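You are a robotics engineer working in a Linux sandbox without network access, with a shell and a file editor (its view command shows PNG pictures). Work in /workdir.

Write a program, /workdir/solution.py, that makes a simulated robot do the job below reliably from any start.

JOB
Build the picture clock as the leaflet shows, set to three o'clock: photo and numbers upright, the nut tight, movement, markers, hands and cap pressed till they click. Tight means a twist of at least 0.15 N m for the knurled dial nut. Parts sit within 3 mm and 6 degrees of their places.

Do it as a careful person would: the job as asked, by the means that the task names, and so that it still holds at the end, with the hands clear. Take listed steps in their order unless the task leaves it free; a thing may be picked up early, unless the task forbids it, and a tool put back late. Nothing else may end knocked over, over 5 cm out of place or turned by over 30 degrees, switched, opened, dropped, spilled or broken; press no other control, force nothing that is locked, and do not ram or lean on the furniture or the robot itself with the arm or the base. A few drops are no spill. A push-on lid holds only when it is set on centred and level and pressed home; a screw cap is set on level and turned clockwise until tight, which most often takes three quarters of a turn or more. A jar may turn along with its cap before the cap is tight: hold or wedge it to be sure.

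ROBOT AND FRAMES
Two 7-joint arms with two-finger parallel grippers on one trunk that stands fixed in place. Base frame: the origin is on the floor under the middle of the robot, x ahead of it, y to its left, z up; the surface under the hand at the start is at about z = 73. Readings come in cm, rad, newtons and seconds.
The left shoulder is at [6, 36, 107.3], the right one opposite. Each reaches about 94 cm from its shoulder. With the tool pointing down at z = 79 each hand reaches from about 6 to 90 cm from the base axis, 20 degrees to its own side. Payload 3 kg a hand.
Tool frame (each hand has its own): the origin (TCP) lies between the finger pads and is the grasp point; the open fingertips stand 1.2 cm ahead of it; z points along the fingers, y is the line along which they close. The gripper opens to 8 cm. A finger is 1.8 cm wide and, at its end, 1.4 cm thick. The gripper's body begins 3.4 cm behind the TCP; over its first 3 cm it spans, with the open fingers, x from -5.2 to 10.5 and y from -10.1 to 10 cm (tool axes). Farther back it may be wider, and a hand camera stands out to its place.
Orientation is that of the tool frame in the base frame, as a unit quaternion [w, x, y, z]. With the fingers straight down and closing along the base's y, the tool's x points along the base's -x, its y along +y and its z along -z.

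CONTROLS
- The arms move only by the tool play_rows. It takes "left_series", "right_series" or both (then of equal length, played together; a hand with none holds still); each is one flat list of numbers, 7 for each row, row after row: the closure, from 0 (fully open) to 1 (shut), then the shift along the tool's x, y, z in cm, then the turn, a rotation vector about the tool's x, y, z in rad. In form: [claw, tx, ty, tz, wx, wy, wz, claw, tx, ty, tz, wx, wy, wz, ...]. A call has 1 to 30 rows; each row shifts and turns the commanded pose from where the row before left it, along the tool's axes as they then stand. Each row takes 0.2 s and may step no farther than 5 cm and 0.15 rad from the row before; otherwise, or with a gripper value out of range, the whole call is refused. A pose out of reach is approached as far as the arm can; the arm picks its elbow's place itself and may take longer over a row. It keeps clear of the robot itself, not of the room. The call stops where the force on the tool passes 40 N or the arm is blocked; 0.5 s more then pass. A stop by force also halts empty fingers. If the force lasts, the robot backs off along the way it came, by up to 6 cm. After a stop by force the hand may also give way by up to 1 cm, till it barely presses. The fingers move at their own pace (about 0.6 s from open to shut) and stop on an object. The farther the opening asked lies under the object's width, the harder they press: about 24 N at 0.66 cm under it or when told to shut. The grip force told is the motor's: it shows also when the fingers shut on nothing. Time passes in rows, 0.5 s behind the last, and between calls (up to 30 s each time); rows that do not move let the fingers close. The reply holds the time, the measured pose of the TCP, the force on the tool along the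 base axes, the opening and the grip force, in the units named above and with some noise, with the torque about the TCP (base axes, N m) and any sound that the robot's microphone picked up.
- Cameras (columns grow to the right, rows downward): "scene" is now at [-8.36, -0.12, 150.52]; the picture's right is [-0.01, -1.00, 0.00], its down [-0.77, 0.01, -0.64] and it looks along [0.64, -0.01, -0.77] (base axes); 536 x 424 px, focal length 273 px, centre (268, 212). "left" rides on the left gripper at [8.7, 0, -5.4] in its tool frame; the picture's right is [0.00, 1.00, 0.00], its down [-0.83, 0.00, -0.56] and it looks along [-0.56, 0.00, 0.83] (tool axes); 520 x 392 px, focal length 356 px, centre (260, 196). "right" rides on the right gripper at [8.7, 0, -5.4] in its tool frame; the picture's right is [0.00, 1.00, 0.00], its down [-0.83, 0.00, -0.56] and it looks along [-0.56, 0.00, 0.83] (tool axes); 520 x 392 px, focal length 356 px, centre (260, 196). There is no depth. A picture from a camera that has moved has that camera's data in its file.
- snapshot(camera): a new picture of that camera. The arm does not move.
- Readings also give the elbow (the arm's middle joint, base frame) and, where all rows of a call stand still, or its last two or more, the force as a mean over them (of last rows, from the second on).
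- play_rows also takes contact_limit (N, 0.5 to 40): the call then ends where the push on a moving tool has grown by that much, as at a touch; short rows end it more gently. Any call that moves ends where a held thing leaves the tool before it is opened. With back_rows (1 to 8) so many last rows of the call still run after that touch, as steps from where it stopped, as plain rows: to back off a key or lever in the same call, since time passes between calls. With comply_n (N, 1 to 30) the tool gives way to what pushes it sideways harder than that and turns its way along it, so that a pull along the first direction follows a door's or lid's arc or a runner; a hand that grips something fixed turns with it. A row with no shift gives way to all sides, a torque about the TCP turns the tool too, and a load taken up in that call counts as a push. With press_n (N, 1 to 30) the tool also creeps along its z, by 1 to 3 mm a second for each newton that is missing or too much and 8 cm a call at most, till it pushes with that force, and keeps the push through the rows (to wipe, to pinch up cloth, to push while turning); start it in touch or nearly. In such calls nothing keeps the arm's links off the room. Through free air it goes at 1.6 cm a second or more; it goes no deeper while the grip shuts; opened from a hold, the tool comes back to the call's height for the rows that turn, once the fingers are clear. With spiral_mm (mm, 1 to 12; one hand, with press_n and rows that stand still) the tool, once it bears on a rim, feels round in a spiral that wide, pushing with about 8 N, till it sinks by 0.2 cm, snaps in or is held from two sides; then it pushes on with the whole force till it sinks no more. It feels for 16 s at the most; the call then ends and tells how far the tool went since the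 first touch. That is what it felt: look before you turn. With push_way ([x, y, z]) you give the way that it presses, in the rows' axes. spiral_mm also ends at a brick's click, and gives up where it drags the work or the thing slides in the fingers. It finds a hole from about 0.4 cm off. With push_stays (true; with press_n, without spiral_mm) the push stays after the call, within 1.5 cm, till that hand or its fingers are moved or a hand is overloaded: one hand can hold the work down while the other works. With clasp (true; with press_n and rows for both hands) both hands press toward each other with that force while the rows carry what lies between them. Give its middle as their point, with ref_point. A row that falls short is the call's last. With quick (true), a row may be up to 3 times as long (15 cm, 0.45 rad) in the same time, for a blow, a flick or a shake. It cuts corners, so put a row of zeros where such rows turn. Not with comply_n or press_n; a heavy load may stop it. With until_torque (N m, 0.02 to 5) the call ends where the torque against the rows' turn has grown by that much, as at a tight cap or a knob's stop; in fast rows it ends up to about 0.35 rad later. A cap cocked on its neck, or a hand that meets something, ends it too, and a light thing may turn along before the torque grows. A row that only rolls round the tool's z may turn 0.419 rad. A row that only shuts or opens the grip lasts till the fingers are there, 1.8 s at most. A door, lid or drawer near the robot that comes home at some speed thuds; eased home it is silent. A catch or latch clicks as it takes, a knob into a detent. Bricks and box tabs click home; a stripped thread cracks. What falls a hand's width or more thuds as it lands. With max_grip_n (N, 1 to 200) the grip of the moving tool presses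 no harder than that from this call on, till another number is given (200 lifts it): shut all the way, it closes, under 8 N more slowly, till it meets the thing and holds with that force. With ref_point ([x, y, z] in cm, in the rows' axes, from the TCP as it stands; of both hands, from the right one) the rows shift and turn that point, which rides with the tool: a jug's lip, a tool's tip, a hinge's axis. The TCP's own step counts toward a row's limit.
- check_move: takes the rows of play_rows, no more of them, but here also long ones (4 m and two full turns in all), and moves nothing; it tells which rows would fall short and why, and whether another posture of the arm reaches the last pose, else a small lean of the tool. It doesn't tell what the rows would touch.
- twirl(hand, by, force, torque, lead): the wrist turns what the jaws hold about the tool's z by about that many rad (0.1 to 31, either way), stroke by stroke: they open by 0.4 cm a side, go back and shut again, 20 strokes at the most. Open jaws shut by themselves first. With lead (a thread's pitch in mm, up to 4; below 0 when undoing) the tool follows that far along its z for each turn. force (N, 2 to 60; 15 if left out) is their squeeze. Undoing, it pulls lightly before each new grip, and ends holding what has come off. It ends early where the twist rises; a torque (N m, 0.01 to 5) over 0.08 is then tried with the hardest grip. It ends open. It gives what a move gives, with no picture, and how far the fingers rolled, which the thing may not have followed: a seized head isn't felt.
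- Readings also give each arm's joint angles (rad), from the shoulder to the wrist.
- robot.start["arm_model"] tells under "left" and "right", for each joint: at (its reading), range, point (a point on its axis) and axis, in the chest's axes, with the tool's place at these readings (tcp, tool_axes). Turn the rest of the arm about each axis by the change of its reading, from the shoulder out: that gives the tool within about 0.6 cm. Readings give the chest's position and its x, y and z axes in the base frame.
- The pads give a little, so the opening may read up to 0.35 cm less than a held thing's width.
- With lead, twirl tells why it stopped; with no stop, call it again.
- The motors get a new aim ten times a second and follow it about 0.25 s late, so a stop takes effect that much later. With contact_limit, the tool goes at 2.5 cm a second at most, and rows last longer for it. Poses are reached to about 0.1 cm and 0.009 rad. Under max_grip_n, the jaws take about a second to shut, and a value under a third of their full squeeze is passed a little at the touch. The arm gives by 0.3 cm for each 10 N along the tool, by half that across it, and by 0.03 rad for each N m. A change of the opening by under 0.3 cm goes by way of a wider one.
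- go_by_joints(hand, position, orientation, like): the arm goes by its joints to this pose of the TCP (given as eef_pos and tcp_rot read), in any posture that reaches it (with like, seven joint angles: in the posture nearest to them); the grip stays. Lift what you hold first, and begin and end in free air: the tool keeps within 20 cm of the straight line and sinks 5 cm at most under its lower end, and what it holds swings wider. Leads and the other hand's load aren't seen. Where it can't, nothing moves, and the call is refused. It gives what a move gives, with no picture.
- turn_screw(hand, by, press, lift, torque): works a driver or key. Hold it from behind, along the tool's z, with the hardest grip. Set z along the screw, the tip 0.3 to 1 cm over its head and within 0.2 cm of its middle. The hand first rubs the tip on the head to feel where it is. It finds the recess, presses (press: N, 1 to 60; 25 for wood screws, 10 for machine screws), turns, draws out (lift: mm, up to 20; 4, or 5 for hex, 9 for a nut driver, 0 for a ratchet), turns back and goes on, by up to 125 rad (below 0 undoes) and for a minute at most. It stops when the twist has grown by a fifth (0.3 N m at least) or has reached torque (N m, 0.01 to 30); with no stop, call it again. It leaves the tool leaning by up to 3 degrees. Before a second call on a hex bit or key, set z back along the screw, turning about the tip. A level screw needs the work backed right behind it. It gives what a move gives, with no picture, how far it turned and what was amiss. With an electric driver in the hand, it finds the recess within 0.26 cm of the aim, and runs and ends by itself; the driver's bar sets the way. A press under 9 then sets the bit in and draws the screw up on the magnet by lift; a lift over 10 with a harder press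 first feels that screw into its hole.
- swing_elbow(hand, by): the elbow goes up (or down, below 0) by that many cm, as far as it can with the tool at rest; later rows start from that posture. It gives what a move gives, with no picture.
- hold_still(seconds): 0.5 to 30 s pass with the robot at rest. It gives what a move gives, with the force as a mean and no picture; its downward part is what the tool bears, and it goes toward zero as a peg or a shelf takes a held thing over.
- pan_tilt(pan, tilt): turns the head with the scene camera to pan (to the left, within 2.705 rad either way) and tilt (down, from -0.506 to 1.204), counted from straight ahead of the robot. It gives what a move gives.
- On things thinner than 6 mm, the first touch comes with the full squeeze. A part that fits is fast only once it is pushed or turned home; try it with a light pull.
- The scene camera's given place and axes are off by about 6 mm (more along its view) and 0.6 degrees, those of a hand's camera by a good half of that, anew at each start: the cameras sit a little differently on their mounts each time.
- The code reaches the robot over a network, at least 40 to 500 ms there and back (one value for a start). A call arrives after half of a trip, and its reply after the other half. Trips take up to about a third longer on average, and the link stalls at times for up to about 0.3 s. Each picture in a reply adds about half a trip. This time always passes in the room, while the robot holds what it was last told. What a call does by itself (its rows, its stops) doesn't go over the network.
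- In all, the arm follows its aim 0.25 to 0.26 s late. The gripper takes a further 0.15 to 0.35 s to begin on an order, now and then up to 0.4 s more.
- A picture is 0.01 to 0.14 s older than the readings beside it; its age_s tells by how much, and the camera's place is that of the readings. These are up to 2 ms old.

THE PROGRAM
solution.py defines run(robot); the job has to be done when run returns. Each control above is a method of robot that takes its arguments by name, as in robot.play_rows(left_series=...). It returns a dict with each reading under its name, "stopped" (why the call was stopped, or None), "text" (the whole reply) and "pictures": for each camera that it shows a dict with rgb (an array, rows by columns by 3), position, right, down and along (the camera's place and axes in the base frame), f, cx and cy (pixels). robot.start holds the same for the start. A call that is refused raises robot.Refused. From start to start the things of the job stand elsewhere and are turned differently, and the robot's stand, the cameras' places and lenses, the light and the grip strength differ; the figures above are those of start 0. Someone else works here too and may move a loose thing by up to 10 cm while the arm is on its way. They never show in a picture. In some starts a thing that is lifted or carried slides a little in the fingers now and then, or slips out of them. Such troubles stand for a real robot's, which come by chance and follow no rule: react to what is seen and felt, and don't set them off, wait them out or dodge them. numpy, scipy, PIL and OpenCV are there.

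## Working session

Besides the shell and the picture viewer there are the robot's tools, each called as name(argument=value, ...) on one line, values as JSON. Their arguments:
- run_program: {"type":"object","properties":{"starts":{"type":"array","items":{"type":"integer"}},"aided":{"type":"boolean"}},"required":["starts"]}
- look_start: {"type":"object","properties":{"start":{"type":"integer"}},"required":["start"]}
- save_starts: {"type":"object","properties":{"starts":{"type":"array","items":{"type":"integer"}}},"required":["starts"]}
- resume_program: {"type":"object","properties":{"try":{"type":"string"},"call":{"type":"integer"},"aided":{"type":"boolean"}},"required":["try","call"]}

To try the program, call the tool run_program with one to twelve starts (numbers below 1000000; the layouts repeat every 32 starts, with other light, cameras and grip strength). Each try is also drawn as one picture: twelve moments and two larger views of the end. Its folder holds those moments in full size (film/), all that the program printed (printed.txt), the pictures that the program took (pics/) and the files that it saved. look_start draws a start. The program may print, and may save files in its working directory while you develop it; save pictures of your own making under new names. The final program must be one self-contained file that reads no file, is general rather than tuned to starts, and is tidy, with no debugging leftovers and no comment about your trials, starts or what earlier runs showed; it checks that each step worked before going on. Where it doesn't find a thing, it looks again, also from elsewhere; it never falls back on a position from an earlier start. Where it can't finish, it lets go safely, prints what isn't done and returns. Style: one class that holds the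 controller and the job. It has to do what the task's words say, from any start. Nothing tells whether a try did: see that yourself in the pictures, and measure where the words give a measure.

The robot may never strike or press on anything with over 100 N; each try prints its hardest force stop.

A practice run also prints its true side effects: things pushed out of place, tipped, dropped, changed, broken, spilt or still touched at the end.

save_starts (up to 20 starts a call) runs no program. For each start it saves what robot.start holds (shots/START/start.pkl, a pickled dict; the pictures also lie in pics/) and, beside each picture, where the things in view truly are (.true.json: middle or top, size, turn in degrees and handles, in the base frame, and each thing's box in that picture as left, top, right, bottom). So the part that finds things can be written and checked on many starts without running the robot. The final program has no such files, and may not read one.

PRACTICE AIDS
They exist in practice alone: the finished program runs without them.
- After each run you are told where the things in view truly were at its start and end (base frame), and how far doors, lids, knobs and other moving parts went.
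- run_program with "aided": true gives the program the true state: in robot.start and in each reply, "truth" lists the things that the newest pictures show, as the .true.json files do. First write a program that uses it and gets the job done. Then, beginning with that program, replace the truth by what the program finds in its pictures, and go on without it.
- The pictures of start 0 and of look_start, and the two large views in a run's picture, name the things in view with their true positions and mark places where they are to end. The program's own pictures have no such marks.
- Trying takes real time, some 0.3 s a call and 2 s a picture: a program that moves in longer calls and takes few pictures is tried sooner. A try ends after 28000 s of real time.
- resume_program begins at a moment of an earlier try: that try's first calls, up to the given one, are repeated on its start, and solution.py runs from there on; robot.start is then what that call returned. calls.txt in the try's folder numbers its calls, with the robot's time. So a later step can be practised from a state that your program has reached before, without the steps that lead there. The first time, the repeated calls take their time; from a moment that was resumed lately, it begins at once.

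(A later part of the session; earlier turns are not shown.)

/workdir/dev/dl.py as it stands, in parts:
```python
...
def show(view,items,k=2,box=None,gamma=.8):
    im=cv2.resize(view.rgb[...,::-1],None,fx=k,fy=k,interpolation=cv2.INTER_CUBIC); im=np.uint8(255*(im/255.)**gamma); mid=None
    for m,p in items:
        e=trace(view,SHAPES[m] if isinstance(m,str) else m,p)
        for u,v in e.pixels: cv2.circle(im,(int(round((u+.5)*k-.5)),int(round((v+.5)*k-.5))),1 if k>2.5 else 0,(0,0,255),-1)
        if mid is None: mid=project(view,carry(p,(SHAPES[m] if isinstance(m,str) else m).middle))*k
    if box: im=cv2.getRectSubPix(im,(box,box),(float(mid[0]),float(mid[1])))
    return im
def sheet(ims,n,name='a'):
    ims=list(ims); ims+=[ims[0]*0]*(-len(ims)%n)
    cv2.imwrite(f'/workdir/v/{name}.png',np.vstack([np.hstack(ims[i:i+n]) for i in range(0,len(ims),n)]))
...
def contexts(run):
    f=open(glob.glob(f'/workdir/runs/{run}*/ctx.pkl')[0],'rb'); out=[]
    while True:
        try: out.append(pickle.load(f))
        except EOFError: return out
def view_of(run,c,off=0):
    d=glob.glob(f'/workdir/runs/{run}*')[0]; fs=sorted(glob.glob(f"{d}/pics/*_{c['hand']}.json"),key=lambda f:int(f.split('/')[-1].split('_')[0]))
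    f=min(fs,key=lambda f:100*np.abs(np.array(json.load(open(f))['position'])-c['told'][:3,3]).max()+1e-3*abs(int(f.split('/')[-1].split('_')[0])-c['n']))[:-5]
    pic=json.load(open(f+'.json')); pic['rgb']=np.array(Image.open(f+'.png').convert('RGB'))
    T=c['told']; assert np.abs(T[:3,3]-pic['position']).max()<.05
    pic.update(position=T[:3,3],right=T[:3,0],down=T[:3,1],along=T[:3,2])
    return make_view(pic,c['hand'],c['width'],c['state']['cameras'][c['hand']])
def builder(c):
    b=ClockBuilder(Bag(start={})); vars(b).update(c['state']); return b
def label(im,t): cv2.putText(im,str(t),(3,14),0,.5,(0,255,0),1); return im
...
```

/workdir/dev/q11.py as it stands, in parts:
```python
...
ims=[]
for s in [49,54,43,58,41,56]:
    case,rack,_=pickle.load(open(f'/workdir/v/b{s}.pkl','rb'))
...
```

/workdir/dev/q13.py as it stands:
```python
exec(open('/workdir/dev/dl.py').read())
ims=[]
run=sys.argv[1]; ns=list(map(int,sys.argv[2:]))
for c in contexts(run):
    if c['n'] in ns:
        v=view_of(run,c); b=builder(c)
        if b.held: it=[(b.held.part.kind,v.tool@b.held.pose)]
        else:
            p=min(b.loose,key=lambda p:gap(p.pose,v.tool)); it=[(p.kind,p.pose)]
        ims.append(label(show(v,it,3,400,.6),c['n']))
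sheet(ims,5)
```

View /workdir/v/a.png

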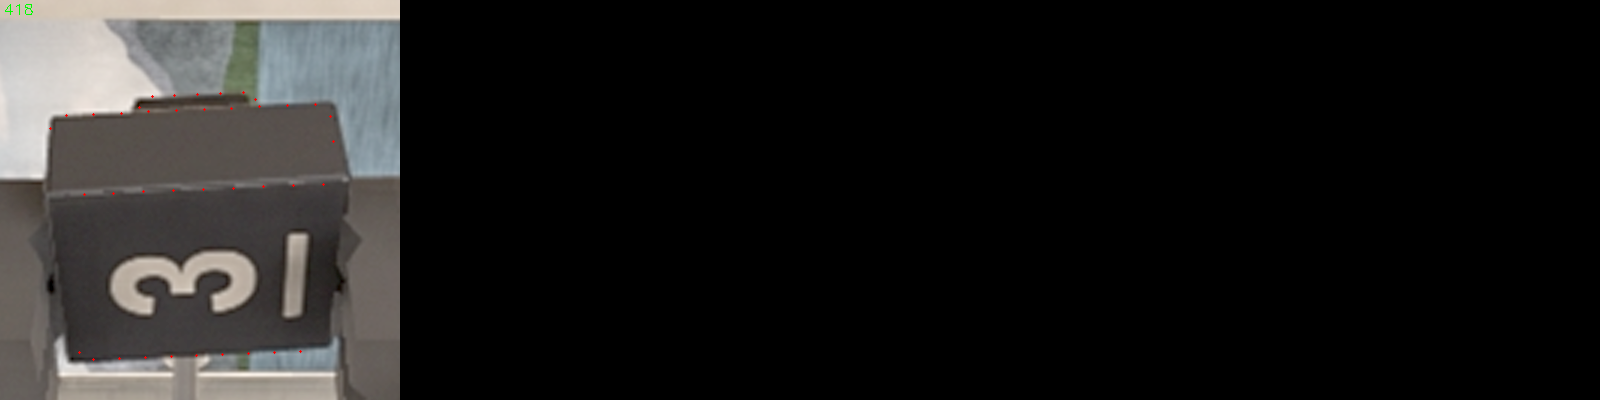

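```bash
cd /workdir; sed -i 's/for s in \[49,54,43,58,41,56\]/for s in [49,54,58,56]/' dev/q11.py; timeout 300 python dev/q11.py; python dev/q13.py 019_start36 588 >/dev/null; python - <<'E'
exec(open('/workdir/dev/dl.py').read())
ims=[]
for run,ns in (('019_start36',(588,198,293,320)),('019_start39',(430,561))):
  for c in contexts(run):
    if c['n'] in ns:
        v=view_of(run,c); b=builder(c); st=b.steps[len(b.fitted)]
        ims.append(label(show(v,[(st.kind,b.case@st.seat),('case face',b.case)],1.3),c['n']))
sheet(ims,2,'b')
E
```

```text
49 tile [68.59 10.24 74.28] 49 -0.14 best slack,twist,finger,body,wrist ('left', -0.14, 0.24, array([ -6.43,  -1.53,   3.51,  -0.4 , -14.83]))
49 hour [ 91.64 -26.16  73.4 ] 0 -1.54 best slack,twist,finger,body,wrist ('right', -2.33, 0.8, array([-0.31,  0.55, -0.12, -0.74, -5.46]))
54 hour [ 94.14 -32.13  73.4 ] 0 -2.26 best slack,twist,finger,body,wrist ('right', 3.76, 0.8, array([ 0.94,  0.49, -0.12, -0.74, -4.75]))
58 tile [80.8  22.1  74.25] 0 1.25 best slack,twist,finger,body,wrist ('left', -3.47, -0.2, array([ 1.19, -0.06, -1.  , -3.33, -8.01]))
56 tile [76.87 14.79 74.25] 0 2.52 best slack,twist,finger,body,wrist ('left', -3.76, 0.5, array([-12.15,   0.19,  -1.  ,  -0.36,  -8.05]))
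```

View /workdir/v/b.png

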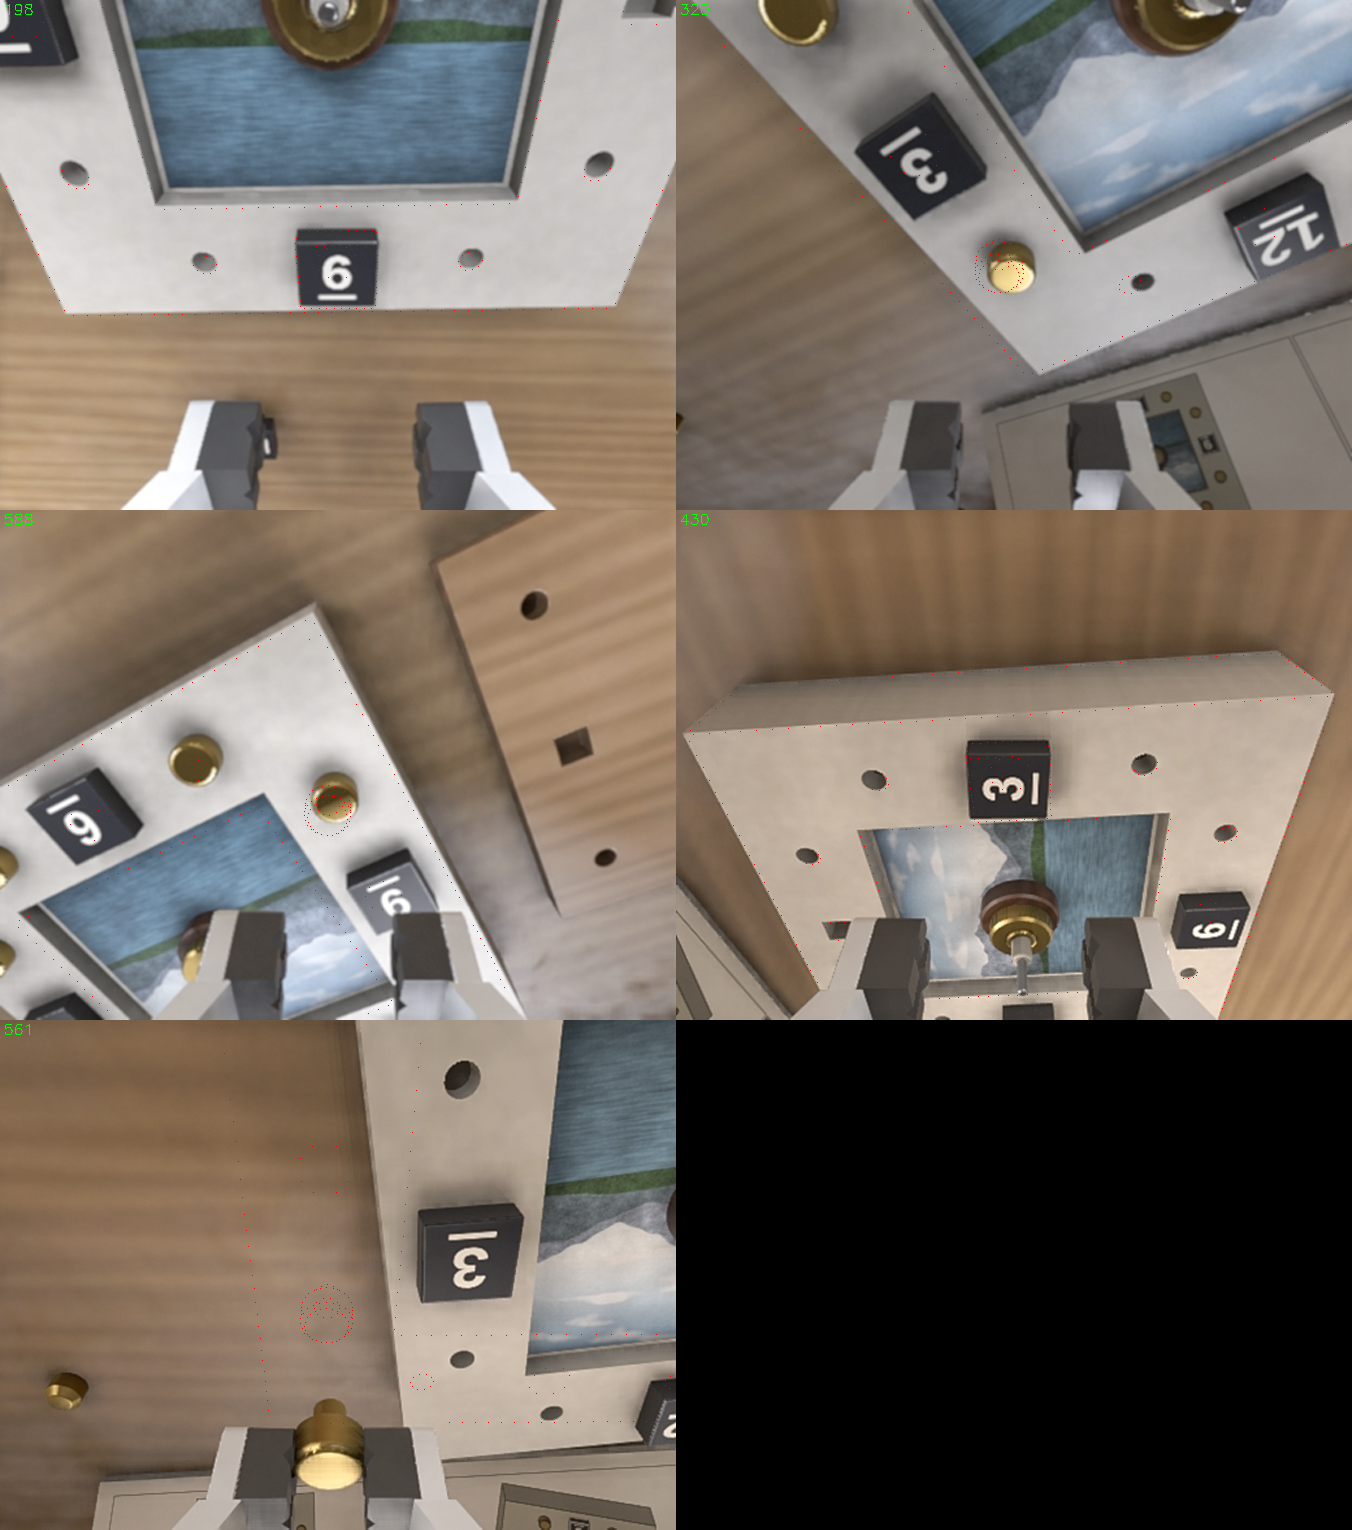

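```bash
cd /workdir; wc -l dev/[a-e]_*.py dev/z_debug.py; cat mk.sh; cat ed.py; cat lg.sh
```

```text
  220 dev/a_geometry.py
  227 dev/b_vision.py
  291 dev/c_scene.py
  232 dev/d_reach.py
  515 dev/e_job.py
   92 dev/z_debug.py
 1577 total
#!/bin/bash
# mk.sh [dev [run call] | final]
cd /workdir
if [ "$1" = final ]; then cat dev/[a-e]_*.py | grep -v '#DBG' > solution.py
else cat dev/[a-e]_*.py dev/z_debug.py > solution.py
 [ -n "$2" ] && sed -i "s/^RESUME = None/RESUME = ('$2', $3)/" solution.py
fi
python -c "import ast;ast.parse(open('/workdir/solution.py').read())"; wc -l solution.py
import sys
def sub(f,a,b,n=1):
    p='/workdir/dev/'+[x for x in ('a_geometry.py','b_vision.py','c_scene.py','d_reach.py','e_job.py','z_debug.py') if x[0]==f][0]; s=open(p).read()
    assert s.count(a)>=1,('missing',a[:60]); assert n==0 or s.count(a)==n,('count',s.count(a),a[:60])
    open(p,'w').write(s.replace(a,b))
def swap(f,start,end,new):
    p='/workdir/dev/'+[x for x in ('a_geometry.py','b_vision.py','c_scene.py','d_reach.py','e_job.py','z_debug.py') if x[0]==f][0]; s=open(p).read()
    assert s.count(start)==1,('start',s.count(start),start); a=s.index(start); b=s.index(end,a+len(start)) if end else len(s)
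    open(p,'w').write(s[:a]+new+s[b:])
L () 
{ 
    grep -v '^ *[0-9]* *[0-9]*     [a-z]*[0-9]*\[' runs/$1/log.txt | sed 's/stopped in row \([0-9]*\) ([a-z]* hand): /row \1 /; s/the force on the tool changed by as much as was asked.*pose[a-z ]*/TOUCH/; s/the force on the tool passed its limit at 40 N.*/FORCE40/' | cut -c1-${2:-200}
}
S(){ L $1 ${2:-175} | grep -v "contact_limit': [45]} .*w [0-9.]* $" | sed 's/TRUE [a-z ]*/T /; s/play_rows //; s/contact_limit/cl/; s/it sank and bears again.*heard/SANK/; s/it sank and bears again.*/SANK/; s/ 73.00 / /'; }
```

```bash
cd /workdir; cat dev/a_geometry.py dev/b_vision.py
```

```text
"""Builds the picture clock as its leaflet shows it, set to three o'clock.

Every part is a small solid model. Parts are found, and followed in the fingers, by laying
the model's edges on the pictures of the hand cameras. Lengths are in cm, angles in rad.
"""
import re
from itertools import product
from types import SimpleNamespace as Bag

import cv2
import numpy as np
from scipy import ndimage
from scipy.spatial.transform import Rotation

TABLE = 73.0
UP = np.array([0.0, 0.0, 1.0])
QUARTER = np.pi / 2


# ---------------------------------------------------------------- poses (4 x 4 matrices)

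def rigid(at=(0, 0, 0), turn=(0, 0, 0)):
    pose = np.eye(4)
    pose[:3, :3] = cv2.Rodrigues(np.array(turn, float))[0]
    pose[:3, 3] = at
    return pose


def yawed(at, yaw):
    return rigid(at, (0, 0, yaw))


def inverse(pose):
    return np.linalg.inv(pose)


def carry(pose, points):
    return np.asarray(points) @ pose[:3, :3].T + pose[:3, 3]


def nudged(pose, step):
    """The pose shifted by step[:3] and turned about its own origin by step[3:], in outer axes."""
    out = rigid(turn=step[3:]) @ pose
    out[:3, 3] = pose[:3, 3] + step[:3]
    return out


def shifted(pose, shift):
    return rigid(shift) @ pose


def turn_between(first, second):
    return Rotation.from_matrix(second[:3, :3] @ first[:3, :3].T).as_rotvec()


def gap(first, second):
    """Level distance between two poses."""
    return float(np.hypot(*(first[:2, 3] - second[:2, 3])))


def heading(pose):
    return float(np.arctan2(pose[1, 0], pose[0, 0]))


def lean(pose):
    return float(np.arccos(np.clip(pose[2, 2], -1, 1)))


def wrap(angle, period=2 * np.pi):
    return (angle + period / 2) % period - period / 2


def unit(vectors):
    return vectors / np.maximum(np.linalg.norm(vectors, axis=-1, keepdims=True), 1e-9)


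def tool_pose(at, yaw, pitch=0.0):
    """Fingers down. At yaw 0 they close along y; pitch swings them away from the camera's side."""
    return yawed(at, yaw) @ rigid(turn=(0, np.pi - pitch, 0))


# ---------------------------------------------------------------- solid models

def ring(radius, x=0.0, y=0.0, count=24):
    angle = (np.arange(count) + 0.5) * 2 * np.pi / count
    return np.c_[x + radius * np.cos(angle), y + radius * np.sin(angle)]


def oblong(x0, x1, y0, y1):
    return np.array([(x0, y0), (x1, y0), (x1, y1), (x0, y1)], float)


def square(half, x=0.0, y=0.0):
    return oblong(x - half, x + half, y - half, y + half)


def solid(outline, levels, paint):
    """A convex body: the outline (anticlockwise), scaled at each (scale, height) of levels."""
    rings = np.array([np.c_[np.multiply(outline, s), np.full(len(outline), z)] for s, z in levels])
    ahead = np.roll(rings, -1, axis=1)
    sides = unit(np.cross(ahead[:-1] - rings[:-1], rings[1:] - rings[:-1]))
    lid = np.broadcast_to(UP, rings[:1].shape)
    faces = np.concatenate([-lid, sides, lid])
    edges = [(rings, ahead, faces[:-1], faces[1:], True),
             (rings[:-1], rings[1:], np.roll(sides, 1, axis=1), sides, len(outline) < 12)]
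    normals = np.vstack([-UP, sides.reshape(-1, 3), UP])
    anchors = np.vstack([rings[0, 0], rings[:-1].reshape(-1, 3), rings[-1, 0]])
    return Bag(edges=edges, paint=paint, corners=rings.reshape(-1, 3),
               planes=(normals, (normals * anchors).sum(1)))


def prism(outline, low, high, paint):
    return solid(outline, [(1, low), (1, high)], paint)


def lathe(levels, paint):
    return solid(ring(1.0), levels, paint)


def mark(outline, height, facing=1):
    """A line on a level face: the rim of a hole, or print."""
    points = np.c_[outline, np.full(len(outline), height)]
    normal = np.broadcast_to(UP * facing, points.shape)
    return Bag(edges=[(points, np.roll(points, -1, axis=0), normal, normal, True)], paint=None, corners=None)


def shape(spacing, *pieces, probe=0.11):
    """Pieces joined into a model that holds points along all of its edges."""
    rows = []
    for piece in pieces:
        for *arrays, sharp in piece.edges:
            for start, end, one, other in zip(*(np.reshape(a, (-1, 3)) for a in arrays)):
                length = np.linalg.norm(end - start)
                count = max(1, round(length / spacing))
                for share in (np.arange(count) + 0.5) / count:
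                    rows.append((start + share * (end - start), (end - start) / length, one, other,
                                 length / count, sharp, PAINTS.index(piece.paint)))
    points, along, one, other, length, sharp, paint = (np.array(column) for column in zip(*rows))
    bodies = [piece for piece in pieces if piece.corners is not None]
    corners = np.vstack([body.corners for body in bodies])
    return Bag(points=points, along=along, one=one, other=other, length=length, sharp=sharp, paint=paint,
               bodies=bodies, corners=corners, middle=(corners.min(0) + corners.max(0)) / 2,
               extent=np.linalg.norm(np.ptp(corners, axis=0)) / 2, probe=probe)


def clock_hand(hole, blade):
    return shape(0.3, prism(ring(0.9), 0, 0.8, "dark"), prism(np.array(blade), 0, 0.15, "dark"),
                 mark(ring(hole, count=12), 0.8), mark(ring(hole, count=12), 0, -1))


PAINTS = ("no wood", "brass", "dark", "blue", None)
TILE_HOLES = {9: (-7.8, 0), 6: (0, -7.8), 3: (7.8, 0), 12: (0, 7.8)}
STUD_HOLES = [(4.5, 7.8), (7.8, 4.5), (7.8, -4.5), (4.5, -7.8), (-4.5, -7.8), (-7.8, -4.5), (-7.8, 4.5), (-4.5, 7.8)]
RACK_SQUARE_HOLES = [(-8.1, 5.6), (2.7, 0), (8.1, 0), (-2.7, -5.6)]
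RACK_ROUND_HOLES = [h for h in product((-8.1, -2.7, 2.7, 8.1), (-5.6, 0, 5.6)) if h not in RACK_SQUARE_HOLES]
POCKET = [(-2.53, -3.63), (2.53, -3.63), (2.53, -2.1), (4.6, -2.1), (4.6, 0.7), (2.53, 0.7), (2.53, 2.23),
          (-2.53, 2.23), (-2.53, 0.7), (-4.6, 0.7), (-4.6, -2.1), (-2.53, -2.1)]
CASE_TOP, CASE_FLOOR, RACK_TOP, RECESS, PIN = 3.6, 2.1, 1.6, 5.63, 0.8

SHAPES = {
    "case": shape(0.6, prism(square(10), 0, CASE_FLOOR, None),
                  *[prism(bar, CASE_FLOOR, CASE_TOP, None) for bar in (
                      oblong(-10, 10, RECESS, 10), oblong(-10, 10, -10, -RECESS),
                      oblong(RECESS, 10, -10, 10), oblong(-10, -RECESS, -10, 10))]),
    "case face": shape(0.5, prism(square(10), 0, CASE_TOP, None), mark(square(RECESS), CASE_TOP),
                       *[mark(square(0.62, *h), CASE_TOP) for h in TILE_HOLES.values()],
                       *[mark(ring(0.41, *h, count=10), CASE_TOP) for h in STUD_HOLES]),
    "pocket": shape(0.4, prism(square(0.01), 0, 0.01, None), mark(np.array(POCKET), CASE_FLOOR)),
    "rack": shape(0.5, prism(oblong(-10.6, 10.6, -8.2, 8.2), 0, RACK_TOP, None),
                  *[mark(square(0.62, *h), RACK_TOP) for h in RACK_SQUARE_HOLES],
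                  *[mark(ring(0.42, *h, count=10), RACK_TOP) for h in RACK_ROUND_HOLES]),
    "movement": shape(0.35, prism(oblong(-2.5, 2.5, -3.6, 2.2), 0, 1.6, "dark"),
                      mark(oblong(-1.83, 1.83, -3.05, -1.8), 1.6), prism(ring(0.6, count=16), 1.6, 4.0, "brass"),
                      prism(ring(0.4, count=12), 4.0, 4.9, None), prism(ring(0.2, count=12), 4.9, 6.3, None)),
    "photo": shape(0.5, prism(square(5.6), 0, 0.4, "no wood"), prism(ring(1.68), 0.4, 1.4, None),
                   mark(ring(0.66, count=12), 1.4), probe=0.6),
    "nut": shape(0.3, lathe([(1.2, 0), (1.3, 0.12), (1.3, 0.68), (1.2, 0.8)], "brass"),
                 mark(ring(0.63, count=16), 0.8), mark(ring(0.63, count=16), 0, -1)),
    "tile": shape(0.25, prism(square(1.27), PIN, 1.67, "dark"), prism(square(0.58), 0, PIN, "dark")),
    "stud": shape(0.2, lathe([(0.78, 0.78), (0.78, 1.52), (0.66, 1.67)], "brass"),
                  solid(ring(1.0, count=12), [(0.33, 0), (0.4, 0.08), (0.4, 0.78)], "brass")),
    "hour": clock_hand(0.44, [(0.8, -0.28), (2.65, -0.58), (4.2, -0.08), (4.2, 0.08), (2.65, 0.58), (0.8, 0.28)]),
    "minute": clock_hand(0.24, [(0.28, 0.8), (0.4, 3.8), (0.08, 6.2), (-0.08, 6.2), (-0.4, 3.8), (-0.28, 0.8)]),
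    "cap": shape(0.2, lathe([(0.81, 0), (0.81, 0.8), (0.46, 1.1)], "brass"), mark(ring(0.24, count=8), 0, -1)),
    "hanger": shape(0.5, prism(oblong(-1.5, 1.5, 10, 12.7), 0, 0.6, None)),
}


def turns(count, period=2 * np.pi):
    return np.arange(count) * period / count


def traits(paint, widths, hub, rests, roam=0.5, twins=()):
    """How to know a part: the paint and half widths of its blob, the middle of its thickest piece, the
    (tilt, yaws) it can rest in, how far the blob may lie from that middle, and turns that look alike."""
    return Bag(paint=paint, widths=widths, hub=np.array(hub, float), rests=rests, roam=roam, twins=twins)


KINDS = {
    "movement": traits("dark", (1.0, 4), (0, -0.7, 0.8), [(0, turns(12, np.pi))], 1.5, (QUARTER, np.pi, QUARTER)),
    "photo": traits("blue", (1.0, 7), (0, 0, 0.4), [(0, turns(12, QUARTER))], 5.0),
    "nut": traits("brass", (0.3, 1.9), (0, 0, 0.4), [(0, [0]), (QUARTER, turns(6, np.pi))]),
    "tile": traits("dark", (0.5, 2.3), (0, 0, 1.25), [
        (0, turns(6, QUARTER)), (np.pi, turns(6, QUARTER)), (0.85, turns(16)), (QUARTER, turns(16))]),
    "stud": traits("brass", (0.3, 1.5), (0, 0, 1.25), [(0, [0]), (np.pi, [0]), (1.1, turns(12)), (QUARTER, turns(12))]),
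    "hour": traits("dark", (0.5, 1.5), (0, 0, 0.4), [(0, turns(24))]),
    "minute": traits("dark", (0.5, 1.5), (0, 0, 0.4), [(0, turns(36))]),
    "cap": traits("brass", (0.3, 1.5), (0, 0, 0.5), [(0, [0]), (np.pi, [0]), (QUARTER, turns(8))]),
}
SIX = [(0.3, 0.62), (0.05, 0.72), (-0.22, 0.56), (-0.34, 0.12), (-0.26, -0.28), (0, -0.44), (0.26, -0.32),
       (0.35, -0.04), (0.24, 0.2), (0, 0.27), (-0.3, 0.08)]
NUMERALS = {
    6: [SIX],
    9: [[(-x, 0.28 - y) for x, y in SIX]],
    3: [[(-0.32, 0.52), (0, 0.72), (0.3, 0.55), (0.26, 0.26), (-0.05, 0.15), (0.28, 0.04), (0.34, -0.22), (0, -0.44), (-0.34, -0.24)]],
    12: [[(-0.78, 0.5), (-0.46, 0.72), (-0.46, -0.44)], [(-0.78, -0.44), (-0.16, -0.44)],
         [(0.18, 0.5), (0.48, 0.72), (0.78, 0.52), (0.68, 0.2), (0.18, -0.3), (0.18, -0.44), (0.8, -0.44)]],
}
ROUND = ("nut", "stud", "cap")
LEAFLET_LEAN = 0.33


# ---------------------------------------------------------------- pictures

MOUNT = rigid((8.64, 0, -5.37)) @ rigid(turn=(0, -0.597, 0)) @ rigid(turn=(0, 0, QUARTER))
FLAT = (1.0, 1.0, 0, 0, 0, 0.3)


def finger_outlines(width):
    """For each finger, corners that span its pad and its shank, in the tool's frame."""
    pad = list(product((-0.9, 0.9), (0, 1.4), (-0.7, 1.2)))
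    shank = list(product((-1.05, 1.05), (0.7, 1.5), (-0.7,))) + list(product((-1.1, 1.1), (1.4, 2.8), (-2.6,)))
    return [(np.array(part) + (0, width / 2, 0)) * (1, side, 1) for side in (1, -1) for part in (pad, shank)]


def ramp(values, low, high):
    return np.clip((values - low) / (high - low), 0, 1)


def hues(rgb):
    """Red over green and green over blue, as logarithms."""
    return np.log(np.float32(rgb) + 8) @ np.float32([[1, 0], [-1, 1], [0, -1]])


def wood_hue(pictures):
    """The colour that most of a camera's pictures of the table show."""
    seen = np.vstack([hues(cv2.blur(picture["rgb"], (5, 5))[:280:6, ::6]).reshape(-1, 2) for picture in pictures])
    warm = seen[(seen.sum(1) > np.percentile(seen.sum(1), 45)) & (seen.sum(1) < np.percentile(seen.sum(1), 95))]
    return np.median(warm, 0)


def paint_map(smooth, wood):
    """How much each pixel looks like each of the PAINTS."""
    red, green = np.moveaxis(hues(smooth) - wood, 2, 0)
    timber = ramp(cv2.GaussianBlur(2.2 * red - green, (0, 0), 1.0), -0.1, -0.06)
    small = cv2.resize(smooth[..., 0], None, fx=0.25, fy=0.25, interpolation=cv2.INTER_AREA)
    around = cv2.morphologyEx(cv2.medianBlur(np.uint8(small), 11), cv2.MORPH_CLOSE, np.ones((27, 27), np.uint8))
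    if timber.mean() > 0.15:
        around = np.minimum(around, np.percentile(smooth[..., 0][timber > 0.5], 80))
    shade = np.log((cv2.resize(np.float32(around), smooth.shape[1::-1]) + 8) / (smooth[..., 0] + 8))
    blue = ramp(-red, 0.28, 0.4) * ramp(-green, 0.1, 0.25)
    brass = ramp(green - 1.2 * red, 0.07, 0.25) * ramp(red, -0.2, -0.1)
    dark = ramp(shade, 0.2, 0.65) * ramp(-red - green, 0.05, 0.25) * (1 - blue)
    return np.uint8(255 * np.dstack([1 - timber * (1 - dark), brass, dark, blue]))


def make_view(picture, hand, width, camera):
    """A hand camera's picture with its edge and colour maps. camera: its mount's error and its colour of wood."""
    told = np.eye(4)
    told[:3, :3] = Rotation.from_matrix(np.array([picture[k] for k in ("right", "down", "along")]).T).as_matrix()
    told[:3, 3] = picture["position"]
    rgb = np.ascontiguousarray(picture["rgb"])
    smooth = cv2.GaussianBlur(np.float32(rgb), (0, 0), 0.8)
    mixed = smooth @ np.float32([[0.33, 0.8, 0.4], [0.45, -0.8, 0.6], [0.22, 0, -1.0]])
    level = cv2.GaussianBlur(mixed[..., 0], (0, 0), 2.0)[..., None] + 25
    dx, dy = (np.int16(cv2.Sobel(mixed, -1, k, 1 - k, scale=1250) / level) for k in (1, 0))
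    view = Bag(hand=hand, width=width, wood=camera.wood, rgb=rgb, told=told, tool=told @ inverse(MOUNT), f=picture["f"], dx=dx, dy=dy,
               centre=np.array([picture["cx"], picture["cy"]]) - 0.5, paint=paint_map(smooth, camera.wood))
    aim_view(view, camera.fault)
    return view


def aim_view(view, fault):
    """Sets the camera's true pose and marks the pixels that the fingers leave free."""
    view.pose = view.told @ fault
    view.eye = view.pose[:3, 3]
    free = np.zeros(view.rgb.shape[:2], np.uint8)
    free[2:-2, 2:-2] = 1
    for corners in finger_outlines(view.width):
        fill_hull(free, project(view, carry(view.tool, corners)), 0)
    view.free = cv2.erode(free, np.ones((5, 5), np.uint8))


def fill_hull(image, pixels, value):
    cv2.fillConvexPoly(image, cv2.convexHull(np.int32(np.round(np.multiply(pixels, 16)))), value, shift=4)


def project(view, points, pose=None):
    pose = view.pose if pose is None else pose
    local = (points - pose[:3, 3]) @ pose[:3, :3]
    return local[..., :2] / np.maximum(local[..., 2:], 0.5) * view.f + view.centre


def sample(image, pixels):
    """The image's values at these pixels (any leading shape), zero outside."""
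    flat = np.float32(pixels).reshape(-1, pixels.shape[-2], 2)
    values = cv2.remap(image, flat, None, cv2.INTER_LINEAR)
    return np.float32(values.reshape(pixels.shape[:-1] + image.shape[2:]))


def magnification(view, point):
    """Pixels for one cm at that point."""
    return view.f / max((point - view.eye) @ view.pose[:3, 2], 1.0)


def hidden(points, eye, things):
    """Which of the points the things, given as (shape, pose), hide from the eye."""
    out = np.zeros(len(points), bool)
    for model, pose in things:
        back = inverse(pose)
        start = carry(back, points)
        ray = unit(carry(back, eye) - start)
        if np.linalg.norm(np.cross(model.middle - start, ray), axis=1).min() > model.extent:
            continue
        for normals, offsets in (body.planes for body in model.bodies):
            slope = ray @ normals.T
            way = (offsets - 0.01 - start @ normals.T) / np.where(np.abs(slope) < 1e-9, 1e-9, slope)
            leaves = np.where(slope > -1e-9, way, np.inf).min(1)
            out |= leaves > np.maximum(np.where(slope <= -1e-9, way, -np.inf).max(1), 0) + 0.01
    return out


def visible(view, points, blockers=()):
    seen = sample(view.free, project(view, points)) > 0
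    if seen.any():
        seen[seen] = ~hidden(points[seen], view.eye, blockers)
    return seen


def trace(view, model, pose, blockers=()):
    """The model's edge points that the view shows, with their pixels and outward normals."""
    sight = unit(carry(inverse(pose), view.eye) - model.points)
    one, other = (sight * model.one).sum(1), (sight * model.other).sum(1)
    rim = (one > 0) != (other > 0)
    keep = np.flatnonzero(rim | model.sharp & (np.minimum(one, other) > 0.12))
    itself = [(model, pose)] if len(model.bodies) > 1 else []
    if len(keep):
        keep = keep[visible(view, carry(pose, model.points[keep]), itself + list(blockers))]
    world = carry(pose, model.points[keep])
    pixels = project(view, world)
    tangent = (project(view, world + 0.01 * model.along[keep] @ pose[:3, :3].T) - pixels) * 100
    outward = project(view, world + 0.01 * (model.one + model.other)[keep] @ pose[:3, :3].T) - pixels
    normal = unit(tangent[:, ::-1] * (1, -1))
    normal *= np.where((normal * outward).sum(1) < 0, -1, 1)[:, None]
    return Bag(view=view, points=model.points[keep], pixels=pixels, normal=normal, rim=rim[keep],
               paint=model.paint[keep], length=model.length[keep] * np.linalg.norm(tangent, axis=1),
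               scale=magnification(view, carry(pose, model.middle)))


def traces(views, model, pose, blockers=()):
    return [edges for edges in (trace(view, model, pose, blockers) for view in views) if len(edges.points) > 3]


def edge_strength(view, pixels, normal):
    """How sharply the colour changes across the normal."""
    change = sample(view.dx, pixels) * normal[..., :1] + sample(view.dy, pixels) * normal[..., 1:]
    return np.sqrt(np.einsum("...i,...i", change, change)) / 1e4


def match(edges, reach):
    """Looks reach cm along each normal for the picture's edge; adds its pixel and a weight."""
    edges.reach = max(1.5, round(2 * reach * edges.scale) / 2)
    steps = np.arange(-edges.reach - 0.5, edges.reach + 0.6, 0.5)
    pixels = edges.pixels[:, None] + edges.normal[:, None] * steps[:, None]
    strength = edge_strength(edges.view, pixels, edges.normal[:, None])
    peak = (strength[:, 1:-1] >= strength[:, :-2]) & (strength[:, 1:-1] > strength[:, 2:])
    merit = peak * np.sqrt(strength[:, 1:-1]) * np.exp(-0.5 * (steps[1:-1] / edges.reach) ** 2)
    best, row = merit.argmax(1) + 1, np.arange(len(pixels))
    before, top, after = (strength[row, best + k] for k in (-1, 0, 1))
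    edges.offset = steps[best] + 0.25 * np.clip((before - after) / np.minimum(before - 2 * top + after, -1e-6), -1, 1)
    edges.found = edges.pixels + edges.normal * edges.offset[:, None]
    edges.clear = peak.any(1) * np.clip(top / 0.045, 0, 1)
    edges.length = edges.length * np.where(edges.rim | (edges.paint != PAINTS.index("brass")), 1.0, 0.3)
    edges.weight = edges.clear ** 2 * np.clip(edges.length / 4, 0, 1)
    return edges


def misfit(edges, pose, camera=None):
    return ((project(edges.view, carry(pose, edges.points), camera) - edges.found) * edges.normal).sum(1)


def descend(errors, matched, start, spread):
    """Robust least squares on errors(x) in pixels; spread is how far each x is expected from zero."""
    weight = np.concatenate([edges.weight for edges in matched])
    tolerance = np.concatenate([np.full(len(edges.weight), edges.reach / 3) for edges in matched])
    x, free = start.copy(), np.flatnonzero(spread)
    now = errors(x)
    slope = np.array([(errors(x + 1e-4 * np.eye(len(x))[k]) - now) / 1e-4 for k in free]).T
    step = np.zeros(len(free))
    for _ in range(5):
        trust = weight / (1 + ((now + slope @ step) / tolerance) ** 2)
        step = -np.linalg.solve(slope.T * trust @ slope + np.diag(spread[free] ** -2.0),
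                                slope.T * trust @ now + x[free] / spread[free] ** 2)
    x[free] += step
    return x


def refine(views, model, pose, spread=FLAT, reaches=(0.3, 0.2, 0.1, 0.05), blockers=(), frame=None):
    """Moves the pose, in the axes of frame or else the base's, till the model's edges lie on those of the views."""
    frame = yawed(carry(pose, model.middle), 0) if frame is None else frame
    local, x = inverse(frame) @ pose, np.zeros(6)

    def moved(y):
        return frame @ rigid(y[:3], y[3:]) @ local

    for reach in reaches:
        matched = [match(edges, reach) for edges in traces(views, model, moved(x), blockers)]
        if matched:
            x = descend(lambda y: np.concatenate([misfit(edges, moved(y)) for edges in matched]),
                        matched, x, np.array(spread, float))
    return moved(x)


def agreement(views, model, pose, blockers=()):
    """The share of the model's visible edges that the views bear out."""
    good, total = 0.0, 20.0
    for edges in traces(views, model, pose, blockers):
        match(edges, 0.08)
        good += edges.length @ (edges.clear * np.exp(-(edges.offset / max(0.9, 0.05 * edges.scale)) ** 2))
        total += edges.length.sum()
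    return good / total


def contrast(views, model, pose, shifts=((0, 0, 0),), blockers=()):
    """For each shift of the pose, how much more of the model's paint lies inside its outline than outside."""
    good, total = np.zeros(len(shifts)), 20.0
    middle = carry(pose, model.middle)
    for edges in traces(views, model, pose, blockers):
        rim = np.flatnonzero(edges.rim & (edges.paint < PAINTS.index(None)))
        if len(rim):
            moves = project(edges.view, middle + shifts) - project(edges.view, middle)
            across = edges.normal[rim] * max(1.3, model.probe * edges.scale)
            inside, outside = (sample(edges.view.paint, edges.pixels[rim] + side * across + moves[:, None])
                               [:, np.arange(len(rim)), edges.paint[rim]] for side in (-1, 1))
            good += (inside - outside) @ edges.length[rim] / 255
            total += edges.length[rim].sum()
    return good / total
```

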